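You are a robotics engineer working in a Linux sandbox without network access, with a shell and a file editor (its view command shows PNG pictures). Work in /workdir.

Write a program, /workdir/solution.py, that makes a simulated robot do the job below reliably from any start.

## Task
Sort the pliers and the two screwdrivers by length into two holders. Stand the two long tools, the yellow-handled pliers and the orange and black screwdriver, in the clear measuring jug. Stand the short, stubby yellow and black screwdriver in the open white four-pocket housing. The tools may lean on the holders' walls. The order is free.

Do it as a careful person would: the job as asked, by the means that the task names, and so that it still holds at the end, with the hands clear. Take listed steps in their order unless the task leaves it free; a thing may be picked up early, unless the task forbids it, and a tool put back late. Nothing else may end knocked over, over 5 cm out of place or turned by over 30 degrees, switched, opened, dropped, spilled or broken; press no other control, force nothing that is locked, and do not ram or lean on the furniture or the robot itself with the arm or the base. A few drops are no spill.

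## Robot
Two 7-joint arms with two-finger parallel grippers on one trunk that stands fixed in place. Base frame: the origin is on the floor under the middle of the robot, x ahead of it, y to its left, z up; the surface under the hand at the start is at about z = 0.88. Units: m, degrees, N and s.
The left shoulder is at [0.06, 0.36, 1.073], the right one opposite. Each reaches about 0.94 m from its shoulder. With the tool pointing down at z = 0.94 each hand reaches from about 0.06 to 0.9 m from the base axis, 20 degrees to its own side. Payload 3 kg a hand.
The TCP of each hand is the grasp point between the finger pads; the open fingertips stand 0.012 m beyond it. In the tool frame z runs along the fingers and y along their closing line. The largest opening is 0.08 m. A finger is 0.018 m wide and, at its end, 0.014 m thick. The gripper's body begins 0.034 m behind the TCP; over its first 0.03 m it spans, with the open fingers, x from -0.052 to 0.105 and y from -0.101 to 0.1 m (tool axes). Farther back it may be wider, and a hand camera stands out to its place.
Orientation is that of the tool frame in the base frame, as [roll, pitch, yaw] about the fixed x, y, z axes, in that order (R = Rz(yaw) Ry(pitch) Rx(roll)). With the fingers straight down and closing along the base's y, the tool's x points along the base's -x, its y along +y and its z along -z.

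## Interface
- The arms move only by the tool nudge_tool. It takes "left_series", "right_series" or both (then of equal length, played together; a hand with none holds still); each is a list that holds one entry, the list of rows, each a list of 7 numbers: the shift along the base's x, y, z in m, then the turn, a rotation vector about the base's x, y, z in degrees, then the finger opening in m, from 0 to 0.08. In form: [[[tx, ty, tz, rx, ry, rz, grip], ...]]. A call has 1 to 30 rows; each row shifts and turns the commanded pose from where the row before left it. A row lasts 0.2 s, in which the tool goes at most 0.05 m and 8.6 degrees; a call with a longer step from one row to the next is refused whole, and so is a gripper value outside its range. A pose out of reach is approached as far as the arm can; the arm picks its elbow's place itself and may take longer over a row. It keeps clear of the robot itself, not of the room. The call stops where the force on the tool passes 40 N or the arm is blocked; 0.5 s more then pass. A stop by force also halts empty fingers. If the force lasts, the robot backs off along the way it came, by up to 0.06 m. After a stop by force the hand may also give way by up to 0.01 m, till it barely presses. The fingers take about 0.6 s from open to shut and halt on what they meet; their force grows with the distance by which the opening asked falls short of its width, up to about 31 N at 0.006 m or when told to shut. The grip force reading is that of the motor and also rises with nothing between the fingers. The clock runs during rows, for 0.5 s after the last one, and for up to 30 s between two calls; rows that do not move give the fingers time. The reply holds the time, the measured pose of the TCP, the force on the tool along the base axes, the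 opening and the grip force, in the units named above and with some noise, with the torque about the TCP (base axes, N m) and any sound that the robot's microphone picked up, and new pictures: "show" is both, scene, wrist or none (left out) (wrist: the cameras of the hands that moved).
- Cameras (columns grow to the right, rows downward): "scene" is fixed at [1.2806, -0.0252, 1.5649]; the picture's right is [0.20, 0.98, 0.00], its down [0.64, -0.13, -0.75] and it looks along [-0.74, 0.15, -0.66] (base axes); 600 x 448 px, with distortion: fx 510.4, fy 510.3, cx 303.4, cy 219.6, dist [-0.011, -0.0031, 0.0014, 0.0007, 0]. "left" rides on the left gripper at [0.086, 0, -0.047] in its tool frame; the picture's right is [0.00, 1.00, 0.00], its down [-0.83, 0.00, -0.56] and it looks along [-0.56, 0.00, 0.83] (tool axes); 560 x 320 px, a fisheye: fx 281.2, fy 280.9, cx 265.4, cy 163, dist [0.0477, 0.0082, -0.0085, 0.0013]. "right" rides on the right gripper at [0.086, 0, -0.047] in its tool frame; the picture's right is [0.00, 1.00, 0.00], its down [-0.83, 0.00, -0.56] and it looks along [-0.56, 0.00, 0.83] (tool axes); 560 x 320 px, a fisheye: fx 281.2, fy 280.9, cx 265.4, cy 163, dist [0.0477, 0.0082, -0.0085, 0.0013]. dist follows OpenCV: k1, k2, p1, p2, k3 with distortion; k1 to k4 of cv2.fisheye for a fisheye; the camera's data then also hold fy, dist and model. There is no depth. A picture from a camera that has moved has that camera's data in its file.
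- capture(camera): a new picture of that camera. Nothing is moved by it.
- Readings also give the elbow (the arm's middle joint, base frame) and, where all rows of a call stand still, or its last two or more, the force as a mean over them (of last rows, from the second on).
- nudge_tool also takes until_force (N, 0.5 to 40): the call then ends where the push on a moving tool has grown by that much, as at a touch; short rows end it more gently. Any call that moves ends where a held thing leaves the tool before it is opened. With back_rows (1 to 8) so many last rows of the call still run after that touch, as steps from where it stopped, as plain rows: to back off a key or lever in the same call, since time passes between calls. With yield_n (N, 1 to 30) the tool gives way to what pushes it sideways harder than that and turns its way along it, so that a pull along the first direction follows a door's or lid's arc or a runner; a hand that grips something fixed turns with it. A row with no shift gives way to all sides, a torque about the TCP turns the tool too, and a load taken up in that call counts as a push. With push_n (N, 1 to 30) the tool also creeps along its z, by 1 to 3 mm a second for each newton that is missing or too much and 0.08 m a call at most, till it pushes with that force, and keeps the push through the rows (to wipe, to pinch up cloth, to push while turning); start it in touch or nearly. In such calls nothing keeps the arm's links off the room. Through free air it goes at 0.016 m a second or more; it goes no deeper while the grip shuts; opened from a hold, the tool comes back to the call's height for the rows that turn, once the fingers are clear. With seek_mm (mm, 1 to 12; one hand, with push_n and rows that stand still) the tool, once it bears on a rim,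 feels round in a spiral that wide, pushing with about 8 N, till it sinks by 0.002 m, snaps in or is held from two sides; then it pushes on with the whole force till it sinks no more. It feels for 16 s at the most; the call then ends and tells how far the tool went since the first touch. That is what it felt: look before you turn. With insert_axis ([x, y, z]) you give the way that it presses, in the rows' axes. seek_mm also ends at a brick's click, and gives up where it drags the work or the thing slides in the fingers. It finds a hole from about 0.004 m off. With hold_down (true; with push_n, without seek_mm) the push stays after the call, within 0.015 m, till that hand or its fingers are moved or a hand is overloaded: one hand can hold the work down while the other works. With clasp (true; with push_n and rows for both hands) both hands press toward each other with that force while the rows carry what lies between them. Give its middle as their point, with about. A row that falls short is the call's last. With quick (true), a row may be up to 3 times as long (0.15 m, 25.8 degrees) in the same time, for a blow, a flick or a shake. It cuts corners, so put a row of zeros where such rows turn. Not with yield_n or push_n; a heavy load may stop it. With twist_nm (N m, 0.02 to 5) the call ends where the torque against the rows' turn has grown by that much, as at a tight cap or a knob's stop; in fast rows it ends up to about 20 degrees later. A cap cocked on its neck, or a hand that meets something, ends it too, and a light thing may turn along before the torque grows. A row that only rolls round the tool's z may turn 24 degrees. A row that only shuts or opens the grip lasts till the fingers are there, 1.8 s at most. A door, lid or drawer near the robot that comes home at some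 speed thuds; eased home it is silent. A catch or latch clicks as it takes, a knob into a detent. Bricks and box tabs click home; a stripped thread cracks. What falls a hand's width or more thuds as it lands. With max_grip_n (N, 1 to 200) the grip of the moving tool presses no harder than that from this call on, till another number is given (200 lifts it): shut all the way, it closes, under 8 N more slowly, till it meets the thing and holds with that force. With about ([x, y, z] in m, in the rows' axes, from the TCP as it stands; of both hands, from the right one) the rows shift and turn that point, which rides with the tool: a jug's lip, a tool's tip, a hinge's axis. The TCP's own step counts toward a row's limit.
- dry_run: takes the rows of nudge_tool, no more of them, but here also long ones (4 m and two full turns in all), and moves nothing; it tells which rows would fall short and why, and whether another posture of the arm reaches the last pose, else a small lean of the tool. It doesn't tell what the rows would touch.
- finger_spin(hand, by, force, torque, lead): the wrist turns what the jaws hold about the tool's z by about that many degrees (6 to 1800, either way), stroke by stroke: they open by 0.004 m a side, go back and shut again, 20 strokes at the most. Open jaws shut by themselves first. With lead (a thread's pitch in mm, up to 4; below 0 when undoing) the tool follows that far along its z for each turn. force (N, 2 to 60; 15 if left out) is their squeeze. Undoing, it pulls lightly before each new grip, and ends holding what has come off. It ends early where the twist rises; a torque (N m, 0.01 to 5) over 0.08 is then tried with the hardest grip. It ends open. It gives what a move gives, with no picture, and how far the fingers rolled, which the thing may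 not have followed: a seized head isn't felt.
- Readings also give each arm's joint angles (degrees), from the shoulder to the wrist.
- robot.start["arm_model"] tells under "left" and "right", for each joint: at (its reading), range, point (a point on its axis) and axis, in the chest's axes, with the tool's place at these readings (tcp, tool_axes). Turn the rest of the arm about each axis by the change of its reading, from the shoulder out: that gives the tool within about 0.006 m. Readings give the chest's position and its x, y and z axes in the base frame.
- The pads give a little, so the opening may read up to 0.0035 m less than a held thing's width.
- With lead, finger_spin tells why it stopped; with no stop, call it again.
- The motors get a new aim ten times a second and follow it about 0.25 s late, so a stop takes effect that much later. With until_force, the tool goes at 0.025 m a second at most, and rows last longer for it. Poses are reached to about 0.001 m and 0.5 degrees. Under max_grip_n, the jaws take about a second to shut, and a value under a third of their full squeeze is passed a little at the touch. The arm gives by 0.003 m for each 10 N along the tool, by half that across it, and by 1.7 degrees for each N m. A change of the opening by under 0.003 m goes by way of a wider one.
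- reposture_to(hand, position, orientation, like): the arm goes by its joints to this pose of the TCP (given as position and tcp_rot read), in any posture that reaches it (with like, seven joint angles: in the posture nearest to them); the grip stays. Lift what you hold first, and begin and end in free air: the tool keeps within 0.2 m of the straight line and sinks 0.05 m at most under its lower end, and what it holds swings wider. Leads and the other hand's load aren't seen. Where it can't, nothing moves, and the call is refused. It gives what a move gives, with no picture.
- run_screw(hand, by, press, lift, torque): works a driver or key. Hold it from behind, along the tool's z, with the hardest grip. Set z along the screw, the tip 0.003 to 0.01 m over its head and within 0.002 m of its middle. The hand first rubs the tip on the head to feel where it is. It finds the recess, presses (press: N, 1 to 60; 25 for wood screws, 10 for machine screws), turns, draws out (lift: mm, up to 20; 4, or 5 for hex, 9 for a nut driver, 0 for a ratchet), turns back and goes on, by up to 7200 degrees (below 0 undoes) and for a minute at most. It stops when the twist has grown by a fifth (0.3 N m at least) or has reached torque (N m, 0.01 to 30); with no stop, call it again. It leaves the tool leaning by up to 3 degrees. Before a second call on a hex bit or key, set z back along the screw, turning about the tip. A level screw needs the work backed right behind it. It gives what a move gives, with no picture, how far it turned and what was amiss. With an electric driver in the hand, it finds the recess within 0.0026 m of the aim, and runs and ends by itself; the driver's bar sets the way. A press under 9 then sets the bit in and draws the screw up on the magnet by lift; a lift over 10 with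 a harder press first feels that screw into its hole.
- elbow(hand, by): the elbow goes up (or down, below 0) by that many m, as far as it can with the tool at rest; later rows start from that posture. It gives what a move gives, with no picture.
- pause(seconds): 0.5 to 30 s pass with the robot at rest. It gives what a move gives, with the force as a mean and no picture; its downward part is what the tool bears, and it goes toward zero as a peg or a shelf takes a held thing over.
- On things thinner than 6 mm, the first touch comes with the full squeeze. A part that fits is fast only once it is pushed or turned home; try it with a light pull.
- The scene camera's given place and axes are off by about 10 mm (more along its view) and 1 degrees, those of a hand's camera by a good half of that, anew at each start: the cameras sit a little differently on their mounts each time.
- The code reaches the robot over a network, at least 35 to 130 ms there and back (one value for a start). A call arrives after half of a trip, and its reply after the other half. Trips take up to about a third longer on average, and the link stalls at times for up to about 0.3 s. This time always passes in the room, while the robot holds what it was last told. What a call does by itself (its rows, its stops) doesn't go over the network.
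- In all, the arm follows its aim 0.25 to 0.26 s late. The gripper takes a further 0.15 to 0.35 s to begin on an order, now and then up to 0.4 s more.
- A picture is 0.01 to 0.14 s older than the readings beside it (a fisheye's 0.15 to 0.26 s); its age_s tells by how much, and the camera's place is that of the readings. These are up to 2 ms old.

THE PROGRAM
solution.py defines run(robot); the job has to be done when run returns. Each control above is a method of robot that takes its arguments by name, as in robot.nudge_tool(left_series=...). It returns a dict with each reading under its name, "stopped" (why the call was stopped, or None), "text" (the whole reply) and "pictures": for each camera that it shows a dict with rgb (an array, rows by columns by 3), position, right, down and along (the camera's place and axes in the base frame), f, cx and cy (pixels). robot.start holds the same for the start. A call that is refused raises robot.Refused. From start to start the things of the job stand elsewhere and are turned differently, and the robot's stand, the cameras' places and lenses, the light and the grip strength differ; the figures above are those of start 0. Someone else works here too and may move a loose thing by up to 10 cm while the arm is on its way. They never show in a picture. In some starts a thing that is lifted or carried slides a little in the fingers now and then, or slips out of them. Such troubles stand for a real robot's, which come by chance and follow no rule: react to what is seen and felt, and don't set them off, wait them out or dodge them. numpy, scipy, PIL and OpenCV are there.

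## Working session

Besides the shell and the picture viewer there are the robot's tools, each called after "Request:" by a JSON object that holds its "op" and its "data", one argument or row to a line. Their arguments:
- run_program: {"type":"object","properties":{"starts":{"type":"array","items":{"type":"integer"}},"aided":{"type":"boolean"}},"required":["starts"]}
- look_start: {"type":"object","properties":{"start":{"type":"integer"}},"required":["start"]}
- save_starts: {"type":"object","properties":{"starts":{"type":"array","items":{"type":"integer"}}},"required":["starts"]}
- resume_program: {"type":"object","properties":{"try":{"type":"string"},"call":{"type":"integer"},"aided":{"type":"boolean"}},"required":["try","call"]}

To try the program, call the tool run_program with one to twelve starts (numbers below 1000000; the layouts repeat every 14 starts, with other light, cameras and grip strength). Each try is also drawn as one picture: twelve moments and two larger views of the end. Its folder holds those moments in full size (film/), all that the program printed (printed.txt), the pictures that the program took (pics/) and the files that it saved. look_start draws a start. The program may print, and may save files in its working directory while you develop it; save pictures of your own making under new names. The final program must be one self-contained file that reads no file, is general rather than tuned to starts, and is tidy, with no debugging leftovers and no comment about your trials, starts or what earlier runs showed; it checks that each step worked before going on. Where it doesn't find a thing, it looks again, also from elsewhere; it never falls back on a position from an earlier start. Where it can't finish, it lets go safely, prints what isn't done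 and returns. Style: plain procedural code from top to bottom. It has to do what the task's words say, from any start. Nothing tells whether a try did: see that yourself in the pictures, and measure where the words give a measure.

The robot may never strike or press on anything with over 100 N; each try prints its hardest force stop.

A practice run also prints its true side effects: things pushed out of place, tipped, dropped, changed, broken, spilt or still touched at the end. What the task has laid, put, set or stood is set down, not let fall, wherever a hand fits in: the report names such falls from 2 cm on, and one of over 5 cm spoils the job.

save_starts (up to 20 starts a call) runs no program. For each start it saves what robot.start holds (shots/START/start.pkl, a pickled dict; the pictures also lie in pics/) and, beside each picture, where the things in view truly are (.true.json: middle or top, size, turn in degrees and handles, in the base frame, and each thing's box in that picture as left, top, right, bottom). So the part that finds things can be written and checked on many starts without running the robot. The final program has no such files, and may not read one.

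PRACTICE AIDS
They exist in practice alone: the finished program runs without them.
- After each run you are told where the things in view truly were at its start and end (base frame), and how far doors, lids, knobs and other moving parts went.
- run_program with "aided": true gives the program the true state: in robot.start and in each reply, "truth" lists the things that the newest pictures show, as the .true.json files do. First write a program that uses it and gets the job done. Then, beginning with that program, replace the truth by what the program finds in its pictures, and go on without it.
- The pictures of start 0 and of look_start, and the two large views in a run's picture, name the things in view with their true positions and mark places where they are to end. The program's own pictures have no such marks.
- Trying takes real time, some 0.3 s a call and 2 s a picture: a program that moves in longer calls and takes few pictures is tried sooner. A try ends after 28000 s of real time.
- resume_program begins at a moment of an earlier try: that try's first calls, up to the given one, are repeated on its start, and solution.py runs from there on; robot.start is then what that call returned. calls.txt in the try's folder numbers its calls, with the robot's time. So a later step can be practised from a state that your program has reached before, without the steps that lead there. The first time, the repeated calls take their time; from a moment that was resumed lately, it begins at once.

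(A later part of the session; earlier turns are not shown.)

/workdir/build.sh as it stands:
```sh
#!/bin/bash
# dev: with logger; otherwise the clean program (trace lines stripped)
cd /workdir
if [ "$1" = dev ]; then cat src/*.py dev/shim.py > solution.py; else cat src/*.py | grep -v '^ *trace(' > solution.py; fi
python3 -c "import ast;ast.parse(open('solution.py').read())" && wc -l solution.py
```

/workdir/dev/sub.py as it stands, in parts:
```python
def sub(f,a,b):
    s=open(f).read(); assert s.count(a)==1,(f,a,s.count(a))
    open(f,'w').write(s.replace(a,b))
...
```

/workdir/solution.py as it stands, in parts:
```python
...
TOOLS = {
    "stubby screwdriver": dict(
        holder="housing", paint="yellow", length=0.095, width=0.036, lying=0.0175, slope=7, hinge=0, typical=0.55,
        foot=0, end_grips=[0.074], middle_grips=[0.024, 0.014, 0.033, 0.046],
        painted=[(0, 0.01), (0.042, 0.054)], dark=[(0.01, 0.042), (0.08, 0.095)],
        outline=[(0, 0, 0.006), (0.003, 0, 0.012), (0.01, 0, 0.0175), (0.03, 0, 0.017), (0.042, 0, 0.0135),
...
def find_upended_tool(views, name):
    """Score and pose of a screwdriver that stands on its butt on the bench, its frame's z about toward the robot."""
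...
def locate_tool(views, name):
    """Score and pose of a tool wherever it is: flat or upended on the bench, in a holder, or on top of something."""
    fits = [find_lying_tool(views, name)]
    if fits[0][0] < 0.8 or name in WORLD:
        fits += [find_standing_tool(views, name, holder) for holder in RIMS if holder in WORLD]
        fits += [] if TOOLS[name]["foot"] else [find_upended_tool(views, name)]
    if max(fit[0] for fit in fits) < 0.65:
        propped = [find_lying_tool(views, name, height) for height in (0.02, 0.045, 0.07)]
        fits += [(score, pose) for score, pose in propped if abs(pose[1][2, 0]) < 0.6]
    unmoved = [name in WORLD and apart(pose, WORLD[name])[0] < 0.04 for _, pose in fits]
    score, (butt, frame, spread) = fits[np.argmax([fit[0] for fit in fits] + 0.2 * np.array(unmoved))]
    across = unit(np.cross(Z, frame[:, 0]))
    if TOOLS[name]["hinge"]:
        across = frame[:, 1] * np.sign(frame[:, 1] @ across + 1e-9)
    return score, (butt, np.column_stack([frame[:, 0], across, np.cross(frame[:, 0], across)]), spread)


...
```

```bash
cd /workdir && cat src/40_plan.py; cat dev/sub.py; cat dev/br.py
```

```text
# ---------------------------------------------------------------- planning

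def holder_spheres(name):
    """A holder's upper edges, and the jug's wall and handle, as spheres (x, y, z, radius)."""
    x, y, yaw = WORLD[name]
    spheres = [(u, v, height, 0.0015) for height, _, edges in holder_outlines(name) for u, v, _ in edges[::2]]
    if name == "jug":
        spheres += [(*(0.0375 + 0.021 * share) * compass(angle)[:2], FLOOR + 0.14 * share, 0.0015)
                    for share in np.linspace(0.1, 0.9, 9) for angle in range(0, 360, 12)]
        spheres += [(radius, 0, RIMS[name] - 0.014, 0.014) for radius in (0.075, 0.085, 0.095)]
    spheres = np.array(spheres)
    spheres[:, :3] = spheres[:, :3] @ turn(Z, yaw).T + (x, y, 0)
    return spheres


def hand_spheres(hand, pose):
    """Spheres along the edges of a hand, and one for its wrist."""
    parts, signs = hand_parts(0.06), np.array(list(product((-1, 1), np.linspace(-1, 1, 5), (-1, 1))))
    points = pose[0] + (parts[:, None, :3] + signs * parts[:, None, 3:6]).reshape(-1, 3) @ pose[1].T
    return np.vstack([np.column_stack([points, np.repeat(parts[:, 6], len(signs))]), [*wrist_place(hand, pose), 0.065]])


def known_spheres():
    """The holders and tools that have been found, each as spheres."""
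    return {name: holder_spheres(name) if name in RIMS else tool_spheres(name, WORLD[name])
            for name in (*RIMS, *TOOLS) if name in WORLD}


def obstacles(handled):
    others = [spheres for name, spheres in known_spheres().items() if name != handled]
    return np.vstack([WORLD["clutter"], WORLD["felt"], *others])


def sphere_gap(spheres, others):
    return (cdist(spheres[:, :3], others[:, :3]) - spheres[:, 3:] - others[:, 3]).min()


def hand_gap(hand, path, opening, spheres):
    """Least distance along a path, or each of a batch, from hand and wrist to the spheres and the bench."""
    places, axes = (np.array(part) for part in zip(*path))
    poses = places.reshape(-1, 3), axes.reshape(-1, 3, 3)
    bottoms, wrists = part_bottoms(poses, opening), wrist_place(hand, poses)
    gaps = np.minimum(bottoms[:, 2:].min(axis=1) + 0.005, wrists[:, 2] - 0.06) - TABLE
    boxes = [(poses[0] + poses[1] @ part[:3], part[3:6], part[6]) for part in hand_parts(opening)]
    tree = KDTree(spheres[:, :3])
    for middles, half, radius in [*boxes, (wrists, np.zeros(3), 0.065)]:
        reach = np.linalg.norm(half) + radius + 0.025
        near = KDTree(middles).sparse_distance_matrix(tree, reach, output_type="ndarray")
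        which, others = near["i"], spheres[near["j"]]
        beyond = np.abs(np.einsum("ni,nij->nj", others[:, :3] - middles[which], poses[1][which])) - half
        distances = np.linalg.norm(np.maximum(beyond, 0), axis=1) + np.minimum(beyond.max(axis=1), 0)
        np.minimum.at(gaps, which, distances - radius - others[:, 3])
    return gaps.reshape(places.shape[:-1]).min(axis=0)


def gap_cost(gap, least, ample):
    return np.where(gap < least, np.inf, 4 * ramp(gap, ample, least) ** 2)


def wrist_bend(wrist, along):
    """By how many degrees the fingers point farther out than the forearm; the wrist is given from the shoulder."""
    stretch, outward = np.linalg.norm(wrist, axis=-1), unit(wrist * (1, 1, 0))
    cosine = (FOREARM ** 2 + stretch ** 2 - UPPER_ARM ** 2) / (2 * FOREARM * stretch)
    forearm = np.arcsin(wrist[..., 2] / stretch) - np.arccos(np.minimum(cosine, 1))
    return np.degrees(np.arctan2(along[..., 2], (along * outward).sum(axis=-1)) - forearm) + FOREARM_KINK


def reach_cost(hand, pose):
    """How near the arm comes to its limits at one pose or many: stretched, folded, twisted, tilted or bent back."""
    wrist, along = wrist_place(hand, pose) - shoulder(hand), pose[1][..., 2]
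    stretch = np.linalg.norm(wrist, axis=-1)
    middle = bearing(pose[0] - shoulder(hand)) + 180 - 45 * SIDES[hand]
    twist = np.abs(wrap(hand_angles(hand, pose)[0] - middle))
    tilt = np.degrees(np.arccos(np.clip(-along[..., 2], -1, 1)))
    cost = 2 * ramp(stretch, 0.65, 0.712) ** 2 + 3 * ramp(stretch, 0.38, 0.28) + 3 * ramp(twist, 135, 170)
    cost = cost + 2 * ramp(tilt, 48, 72) + 3 * ramp(wrist_bend(wrist, along), 25, 35)
    return np.where((stretch > 0.712) | (stretch < 0.28) | (twist > 170) | (tilt > 72), np.inf, cost)


def grasp_width(name, grip, spread=0):
    outline = tool_spheres(name, (np.zeros(3), np.eye(3), spread))
    return 2 * (outline[:, 1] + outline[:, 3])[np.abs(outline[:, 0] - grip[0]) < 0.012].max()


def grasp_opening(name, grip):
    width = grasp_width(name, grip, spread_of(WORLD[name]))
    return min(0.08, width + 0.024 + abs(np.sin(np.radians(grip[1]))) * 0.03)


def grasp_pose(name, lying, grip):
    """The hand's pose at a tool for a grip: (distance from the butt, heading, roll, pitch) in the tool's frame."""
    pose = compose(lying, (grip[0] * X, turn(Y, -TOOLS[name]["slope"]) @ attitude(*grip[1:])))
    return shifted(pose, max(0, TABLE + 0.002 - part_bottoms(pose, grasp_opening(name, grip))[:2].min()) * Z)


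def seated(lying, pose):
    """A tool's pose in the hand once the fingers have shut on it and drawn it into line."""
    butt, frame = compose(inverse(pose), lying)
    axis, across = unit(frame[:, 0] * (1, 0, 1)), Y * np.sign(frame[1, 1])
    return butt * (1, 0, 1), np.column_stack([axis, across, np.cross(axis, across)])


def lifting_path(name, lying, pose, tipping):
    """Poses that take a tool off the bench. Tipped up about its foot first, it cannot turn in the fingers."""
    if not tipping:
        return [shifted(pose, 0.03 * Z)]
    held, (foot, upward), path = seated(lying, pose), foot_of(name, lying), []
    for angle in np.linspace(0, max(0, 58 - np.degrees(np.arcsin(upward[2]))), 5)[1:]:
        tipped = pose[0], turn(unit(np.cross(upward, Z)), angle) @ pose[1]
        path.append(shifted(tipped, (foot[2] - foot_of(name, compose(tipped, held))[0][2] + 0.003) * Z))
    return path


def grasp_cost(name, lying, hand, grip, spheres, tipping, spots=(np.zeros((1, 3)), np.eye(3)[None])):
    """Costs of coming down on a tool with a grip and lifting it, where it is or moved to each of the spots."""
    pose = grasp_pose(name, lying, grip)
    lifting = lifting_path(name, lying, pose, tipping)
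    extremes = pose, raised(pose, OVERHEAD), lifting[-1], raised(lifting[-1], HIGH, (name, seated(lying, pose)))
    costs = np.max([reach_cost(hand, compose(spots, extreme)) for extreme in extremes], axis=0)
    costs += 0.5 * FAILED[name, hand, grip]
    if grasp_width(name, grip, spread_of(lying)) > 0.072:
        costs += np.inf
    able = np.isfinite(costs)
    if able.any():
        path = [shifted(pose, height * Z) for height in (0, 0.02, 0.045, 0.07, 0.1, 0.13, 0.17)] + lifting
        path = [compose(pick(spots, able), step) for step in path]
        costs[able] += gap_cost(hand_gap(hand, path, grasp_opening(name, grip), spheres), 0.003, 0.018)
    return costs


def grasp_route(robot, name, lying, hand, grip, tipping):
    pose = grasp_pose(name, lying, grip)
    lifted = lifting_path(name, lying, pose, tipping)[-1]
    onward = [pose, lifted, raised(lifted, HIGH, (name, seated(lying, pose)))]
    return find_route(robot, hand, shifted(pose, 0.09 * Z), onward)


def stances(name, holder, count):
    """Random poses of a tool with its foot down in a holder, close to how it will come to rest, and their costs.

    In the housing it stands upright in an end pocket; in the jug it leans toward the rim.
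    """
    x, y, yaw = WORLD[holder]
    spin, toward = RANDOM.uniform(0, 360, count), compass(RANDOM.uniform(0, 360, count))
    if holder == "housing":
        feet = RANDOM.choice((-0.074, 0.074), (count, 1)) * compass(yaw)
        lean, costs = np.zeros(count), np.zeros(count)
    else:
        lean, back, aside = RANDOM.uniform((4, -0.005, -0.026), (24, 0.025, 0.026), (count, 3)).T
        feet = aside[:, None] * np.cross(Z, toward) - back[:, None] * toward
        resting = np.degrees(np.arctan2(back + np.sqrt(0.043 ** 2 - aside ** 2), RIMS[holder] - FLOOR))
        costs = (resting - lean) / 8 + np.abs(aside) / 0.03
        costs[(np.hypot(back, aside) > 0.028) | (lean > resting - 2)] = np.inf
        if TOOLS[name]["hinge"]:
            costs += 2 * np.abs(np.sin(np.radians(spin - bearing(toward))))
    turns = (Rotation.from_rotvec(np.cross(Z, toward) * lean[:, None], degrees=True)
             * Rotation.from_rotvec(spin[:, None] * Z, degrees=True))
    return standing_poses(TOOLS[name]["foot"], feet + (x, y, FLOOR), turns), costs


def entry_height(name):
    """Height that a tool's foot has to clear at its holder: the rim, and the tools that stand in it already."""
    holder = TOOLS[name]["holder"]
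    tops = [tool_spheres(other, WORLD[other])[:, 2].max() + 0.008
            for other in TOOLS if other != name and TOOLS[other]["holder"] == holder and is_standing(other)]
    return max([RIMS[holder], *tops]) + 0.015


def insertion(name, stance, held):
    """The hand's poses with the tool over its holder and in the stance; into the jug it goes along its length."""
    down = compose(stance, inverse(held))
    way = foot_of(name, stance)[1] if TOOLS[name]["holder"] == "jug" else Z
    return shifted(down, way * (entry_height(name) - FLOOR) / way[..., 2:]), down


def placements(name, hand, held):
    """Stances that a hand can give a tool held like this without touching anything, as (cost, stance), best first."""
    holder, spheres = TOOLS[name]["holder"], obstacles(name)
    options, costs = stances(name, holder, 600 if holder == "housing" else 30000)
    entry, down = insertion(name, options, held)
    arrival = shifted(entry, max(0, HIGH - entry_height(name)) * Z)
    costs += np.maximum(reach_cost(hand, down), reach_cost(hand, arrival))
    path = [(place, down[1]) for place in np.linspace(down[0], entry[0], 5)]
    path += [shifted(entry, 0.03 * Z), shifted(entry, 0.06 * Z)]
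    totals, opening = costs, grasp_width(name, TOOLS[name]["end_grips"]) + RELEASE[holder]
    for count, steps in ((4000, path[:1]), (200, path)):
        best, totals = cheapest(totals, count), np.full(len(costs), np.inf)
        if not len(best):
            return []
        gaps = hand_gap(hand, [pick(step, best) for step in steps], opening, spheres)
        totals[best] = costs[best] + gap_cost(gaps, 0.002, 0.014)
    inside = spheres[np.linalg.norm(spheres[:, :2] - WORLD[holder][:2], axis=1) < 0.12]
    found = []
    for index in cheapest(totals, 200):
        stance, cost = pick(options, index), totals[index]
        if holder == "jug":
            lift = entry[0][index] - down[0][index]
            passing = np.vstack([tool_spheres(name, shifted(stance, share * lift)) for share in (0, 0.15, 0.4)])
            cost += gap_cost(sphere_gap(passing, inside), 0.002, 0.008)
        if np.isfinite(cost):
            found.append((cost, stance))
    return sorted(found, key=lambda entry: entry[0])


def clearing_height(hand, pose, load, floor):
    """The least height of the hand, where it is, at which it and its load (name, pose in the hand) are over all."""
    spheres = obstacles(load[0])
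    body = np.vstack([hand_spheres(hand, pose), tool_spheres(load[0], compose(pose, load[1]))])
    near = cdist(body[:, :2], spheres[:, :2]) < body[:, 3:] + spheres[:, 3] + 0.03
    tops = np.maximum((near * (spheres[:, 2] + spheres[:, 3] + 0.02)).max(axis=1), floor)
    return pose[0][2] + (tops - body[:, 2] + body[:, 3]).max()


def carrying_route(robot, hand, goal, onward, load):
    """Like find_route, with a load: the path rises only as far as the things on its way call for."""
    for floor in (CARRY, HIGH, OVERHEAD):
        for path in routes(hand, goal, floor, load):
            poses = poses_along(hand, path[:-1], 0.025, 6.5)
            heights = ndimage.maximum_filter1d([clearing_height(hand, pose, load, floor) for pose in poses], 3)
            heights[[0, -1]] = np.maximum(heights[[0, -1]], (poses[0][0][2], goal[0][2]))
            heights = np.minimum(np.maximum.accumulate(heights), np.maximum.accumulate(heights[::-1])[::-1])
            path = [(np.append(place[:2], height), axes) for (place, axes), height in zip(poses, heights)] + [goal]
            if in_reach(robot, hand, [*path, *onward]):
                return path
    return None


def choose_placement(robot, name, hand, held, options):
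    """The best of the placements that the arm can reach from where it is, as (stance, path to its entry), or None."""
    tried = []
    for _, stance in options:
        entry, pose = insertion(name, stance, held)
        if len(tried) < 6 and all(apart(pose, other)[1] > 8 for other in tried):
            tried.append(pose)
            path = carrying_route(robot, hand, entry, [pose], (name, held))
            if path:
                return stance, path
    return None


def standing_ways(name):
    """Hands and end grips with which a tool could be stood in its holder: (cost, hand, grip, placements)."""
    ways, level = [], level_pose(name)
    for hand, (rank, distance), pitch in product(SIDES, enumerate(TOOLS[name]["end_grips"]), (45, 36, 26)):
        grip = distance, 0 if TOOLS[name]["foot"] else 180, 0, pitch
        options = placements(name, hand, seated(level, grasp_pose(name, level, grip)))
        if options:
            ways.append((options[0][0] + 0.8 * rank + (45 - pitch) / 40, hand, grip, options))
    return ways


def choose_way(robot, name, lying, ways, limit):
    """The cheapest way below a limit to take a tool from where it lies into its holder: (hand, grip, None) or None."""
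    spheres = obstacles(name)
    costs = np.array([cost + grasp_cost(name, lying, hand, grip, spheres, True)[0] for cost, hand, grip, _ in ways])
    for index in cheapest(costs, len(ways)):
        _, hand, grip, options = ways[index]
        if options and costs[index] < limit and grasp_route(robot, name, lying, hand, grip, True):
            if choose_placement(robot, name, hand, seated(lying, grasp_pose(name, lying, grip)), options):
                return hand, grip, None
            options.clear()
    return None


def free_spots(name, count):
    """Random spots at which a tool would lie on the bench well clear of everything else."""
    spheres, (low, high) = obstacles(name), WORLD["bench"]
    butts = np.column_stack([RANDOM.uniform(low, high, (count, 2)), np.zeros(count)])
    frames = Rotation.from_rotvec(RANDOM.uniform(0, 360, (count, 1)) * Z, degrees=True).as_matrix()
    lines = (butts[:, None] + np.linspace(0, TOOLS[name]["length"], 12)[:, None] * frames[:, None, :, 0])[..., :2]
    gaps = KDTree(spheres[:, :2]).query(lines)[0].min(axis=1) - TOOLS[name]["width"] / 2
    return pick((butts, frames), (gaps > 0.03) & ((lines > low + 0.01) & (lines < high - 0.01)).all(axis=(1, 2)))


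def can_shut(name, grip):
    """Whether the pads, and nothing else of the hand, would bear on a lying tool, both of them below its middle."""
    level, width = level_pose(name), grasp_width(name, grip)
    pose = grasp_pose(name, level, grip)
    low = part_bottoms(pose, width)[:2].max() < (level[0] + grip[0] * level[1][:, 0])[2] - 0.002
    return low and hand_gap("left", [pose], width + 0.008, tool_spheres(name, compose(pose, seated(level, pose)))) > 0


def middle_grips(name):
    """Hands and grips with which a tool could be carried as it lies, as (cost, hand, grip), best first."""
    spheres, found = obstacles(name), []
    for (rank, distance), side, skew, roll, pitch in product(
            enumerate(TOOLS[name]["middle_grips"]), (0, 180), (0, -25, 25), (0, -5, 5, -9, 9), (0, -12, 25, 45)):
        grip = distance, side + skew, roll, pitch
        oddness = abs(skew) / 12 + abs(roll) / 7 + abs(pitch - 7) / 22 * bool(pitch)
        if oddness < 3 and can_shut(name, grip):
            oddness += 0.15 * rank * (rank + 1)
            for hand in SIDES:
                found.append((oddness + grasp_cost(name, WORLD[name], hand, grip, spheres, False)[0], hand, grip))
    return sorted(entry for entry in found if np.isfinite(entry[0]))


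def choose_relay(robot, name, ways, limit):
    """How to lay a tool where a way below the limit can take it: (hand, middle grip, pose to lay it in) or None."""
    spheres, lying, level = obstacles(name), WORLD[name], level_pose(name)
    spots = free_spots(name, 5000)
    ways = [way for way in ways if way[3] and way[0] < limit]
    if not (ways and len(spots[0])):
        return None
    costs = np.min([cost + grasp_cost(name, level, hand, grip, spheres, True, spots)
                    for cost, hand, grip, _ in ways], axis=0)
    costs[costs >= limit] = np.inf
    front = WORLD["bench"][0][0]
    costs += 2 * ramp(spots[0][:, 0], front + 0.08, front) + 2 * np.linalg.norm((spots[0] - lying[0])[:, :2], axis=1)
    costs += np.abs(wrap(bearing(spots[1][:, :, 0]) - bearing(lying[1][:, 0]))) / 200
    best = cheapest(costs, 300)
    plans = []
    for cost, hand, grip in middle_grips(name)[:16] if len(best) else []:
        totals = cost + costs[best] + grasp_cost(name, level, hand, grip, spheres, False, pick(spots, best))
        plans += [(totals[index], hand, grip, best[index]) for index in cheapest(totals, 3)]
    for _, hand, grip, index in sorted(plans):
        spot = compose(pick(spots, index), level)
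        if (all(grasp_route(robot, name, pose, hand, grip, False) for pose in (lying, spot))
                and choose_way(robot, name, spot, ways, limit)):
            return hand, grip, spot
    return None


def choose_plan(robot, name):
    """Hand and grip for a tool, and where to lay it first if it is awkward to stand up from where it lies."""
    ways = standing_ways(name)
    trace("ways", name, [(round(float(w[0]), 1), w[1][0], w[2][0], w[2][3]) for w in sorted(ways, key=lambda w: w[0])[:4]])
    easy = min((way[0] for way in ways), default=0) + 4
    return (choose_way(robot, name, WORLD[name], ways, easy) or choose_relay(robot, name, ways, easy - 1.5)
            or choose_way(robot, name, WORLD[name], ways, np.inf) or choose_relay(robot, name, ways, np.inf))


def slide(outline, starts, ends, friction):
    """Where a tool's outline is, five times along each stroke of a fingertip. Points are complex numbers here."""
    points, radii = np.tile(outline[:, 0] + 1j * outline[:, 1], (len(starts), 1)), outline[:, 3]
    rows, stages = np.arange(len(starts)), [points]
    for share in np.linspace(0, 1, 33)[1:]:
        offsets = points - (starts + share * (ends - starts))[:, None]
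        depths = radii + 0.011 - np.abs(offsets)
        touched, middles = depths.argmax(axis=1), np.average(points, axis=1, weights=radii ** 2)
        normals = np.exp(1j * np.angle(offsets[rows, touched]))
        forces, levers = normals + friction * np.exp(1j * np.angle(ends - starts)), points[rows, touched] - middles
        spins = (levers.conj() * forces).imag / (np.abs(points[0] - middles[0]).max() / 2.4) ** 2
        yielding = np.maximum(((forces + 1j * spins * levers) * normals.conj()).real, 0.3)
        amounts = np.maximum(depths[rows, touched], 0) / yielding
        turned = (points - middles[:, None]) * np.exp(1j * amounts * spins)[:, None]
        points = (middles + amounts * forces)[:, None] + turned
        stages.append(points)
    return np.stack([np.real(stages[::8]), np.imag(stages[::8])], axis=-1)


def sweeps(name, count):
    """Random strokes of a fingertip that slide a lying tool more into the open: starts, ends and costs."""
    spheres, outline, (low, high) = obstacles(name), tool_spheres(name, WORLD[name]), WORLD["bench"]
    overhanging = (spheres[:, 2] > RIMS["housing"]) & (cdist(spheres[:, :2], [WORLD["jug"][:2]])[:, 0] < 0.11)
    walls = KDTree(spheres[~overhanging, :2])
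    ways, aims = compass(RANDOM.uniform(0, 360, count)), RANDOM.choice(outline, count)
    starts = aims[:, :3] * (1, 1, 0) - ways * (aims[:, 3:] + RANDOM.uniform(0.02, 0.04, (count, 1)))
    ends = starts + ways * RANDOM.uniform(0.04, 0.12, (count, 1))
    free = (cdist(starts[:, :2], outline[:, :2]) > outline[:, 3] + 0.016).all(axis=1)
    free &= walls.query(starts[:, :2])[0] > 0.011
    starts, ends, costs = starts[free], ends[free], -np.inf
    for friction in (0.1, 0.7):
        lines = slide(outline, starts @ (1, 1j, 0), ends @ (1, 1j, 0), friction)
        gaps = np.minimum(walls.query(lines)[0] - outline[:, 3], 0.08)
        outside = np.maximum(np.maximum(low + 0.02 - lines, lines - high).max(axis=(2, 3)), 0)
        room = np.average(gaps, axis=2, weights=outline[:, 3])
        tightness = 60 * outside + 10 * lines[..., 0].mean(axis=2) - 150 * room
        pressing = gaps.min(axis=(0, 2)) < min(gaps[0].min(), 0.005) - 0.004
        costs = np.maximum(costs, np.where(pressing, np.inf, tightness[-1] - tightness[0]))
    good = cheapest(np.where(costs < -0.5, costs, np.inf), 1500)
    before, after = np.pad(lines[[0, -1]][:, good], [(0, 0)] * 3 + [(0, 1)])
    swings = bearing(after[:, -1] - after[:, 0]) - bearing(before[:, -1] - before[:, 0])
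    frames = Rotation.from_rotvec(swings[:, None] * Z, degrees=True).as_matrix()
    spots = after[:, 0] - frames @ (outline[0, :3] * (1, 1, 0)), frames
    grasps = [grasp_cost(name, WORLD[name], hand, (distance, side, 0, 0), spheres, False, spots)
              for hand, distance, side in product(SIDES, TOOLS[name]["middle_grips"][:3], (0, 180)) if len(good)]
    return starts[good], ends[good], costs[good] + 1.5 * np.min([*grasps, np.full(len(good), 6)], axis=0)


def choose_push(robot, name):
    """How shut fingers can push a tool out of a tight place: (hand, path to above it, start pose, end pose) or None."""
    starts, ends, costs = sweeps(name, 5000)
    if not len(costs):
        return None
    spheres, which, plans = obstacles(name), RANDOM.integers(len(costs), size=8000), []
    angles = RANDOM.uniform((0, -25, -55), (360, 25, 55), (len(which), 3))
    axes = Rotation.from_euler("ZXY", angles, degrees=True).as_matrix() @ DOWNWARD
    lift = (TABLE + 0.002 - part_bottoms((starts[which], axes), 0)[:, :2].min(axis=1))[:, None] * Z
    start, end = (starts[which] + lift, axes), (ends[which] + lift, axes)
    column = [(place + height * Z, axes)
              for place in np.linspace(start[0], end[0], 3) for height in np.arange(0, 0.18, 0.025)]
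    for hand in SIDES:
        extremes = start, end, shifted(start, 0.25 * Z)
        totals = costs[which] + np.max([reach_cost(hand, pose) for pose in extremes], axis=0)
        for path, things in (([start], np.vstack([spheres, tool_spheres(name, WORLD[name])])), (column, spheres)):
            able = np.isfinite(totals)
            if able.any():
                gaps = hand_gap(hand, [pick(pose, able) for pose in path], 0, things)
                totals[able] += gap_cost(gaps, 0.003, 0.012) / 2
        plans += [(totals[index], hand, index) for index in cheapest(totals, 10)]
    for _, hand, index in sorted(plans):
        stroke = pick(start, index), pick(end, index)
        path = find_route(robot, hand, shifted(stroke[0], 0.05 * Z), stroke)
        if path:
            return hand, path, *stroke
    return None
def sub(f,a,b):
    s=open(f).read(); assert s.count(a)==1,(f,a,s.count(a))
    open(f,'w').write(s.replace(a,b))
def block(f,start,end,new):
    s=open(f).read(); a=s.index(start); b=s.index(end,a+1) if end else len(s)
    open(f,'w').write(s[:a]+new+s[b:])
H,C,F,M,P,J=['/workdir/src/'+n for n in('00_head.py','10_camera.py','20_find.py','30_motion.py','40_plan.py','50_job.py')]
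"""Brief: only surprises, per run directory (args: run number)."""
import sys,glob,re
for run in sys.argv[1:]:
  for d in sorted(glob.glob(f'runs/{int(run):03d}_start*'),key=lambda s:int(s.split('start')[1])):
    out=[];low=[];t=0;stops=''
    try: lines=open(d+'/trace.txt').read().split('\n')
    except Exception:
        print(d,open(d+'/printed.txt').read().replace('\n',' | ')[:400]); continue
    for l in lines:
        m=re.match(r'\s*(\S+) (c\d+) (p\d+) (\S+) (.*)',l)
        if not m:
            if l.strip(): out.append(l[:150])
            continue
        t,c,p,k,r=m.groups(); r=r.replace(' screwdriver','')
        if k=='PRINT' and not r.startswith('Done'): out.append(f'{c}{p} {r[:46]}')
        if k in('SHORT','REFUSED'): out.append(f'{c}{p} {k} {r[:40]}')
        if k=='push': out.append(f'{c}{p} push {r[:14]}')
        if 'passed its limit' in r or 'blocked' in r: out.append(f'{c}{p} STOP '+r[r.find('stopped in'):][:60])
        if k=='watch' and not r.startswith('0.3 '): low.append('w'+r.split()[0])
        if k in('survey','standing','held'):
            n,s=r.split()[:2]; s=float(s)
            if s<(0.22 if n in('jug','housing') else 0.62): low.append(f'{p}:{k[:4]}-{n[:4]} {s:.2f}')
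        if k=='holder':
            n,s=r.split()[:2]; dist=float(re.search(r'\] (\S+)',r).group(1))
            if float(s)<0.15 or dist>0.007: low.append(f'{p}:hold-{n[:4]} {float(s):.2f}/{dist*1000:.0f}')
    s=int(d.split('start')[1])
    print(f'{s} (L{s%14}) {t}s:',' ; '.join(out),'||',' '.join(low))
```

```bash
cd /workdir && cp -r src dev/src_ctx8b && python3 - <<'E'
exec(open('dev/sub.py').read())
sub(J,'''        fits += [] if TOOLS[name]["foot"] else [find_upended_tool(views, name)]
''','''        upended = [] if TOOLS[name]["foot"] else [find_upended_tool(views, name)]
        fits += [(score, pose) for score, pose in upended if score > 0.9]
''')
E
./build.sh && grep -c "trace" solution.py; awk 'length>120' solution.py | wc -l; python3 -m pyflakes solution.py 2>&1 | head; grep -n "open(\|import " solution.py; cp solution.py dev/final_candidate_1.py
```

```text
1532 solution.py
0
0
python3.13: No module named pyflakes
2:from collections import Counter
3:from functools import cache
4:from itertools import product
6:import cv2
7:import numpy as np
8:from scipy import ndimage
9:from scipy.optimize import least_squares
10:from scipy.spatial import KDTree
11:from scipy.spatial.distance import cdist
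12:from scipy.spatial.transform import Rotation
```

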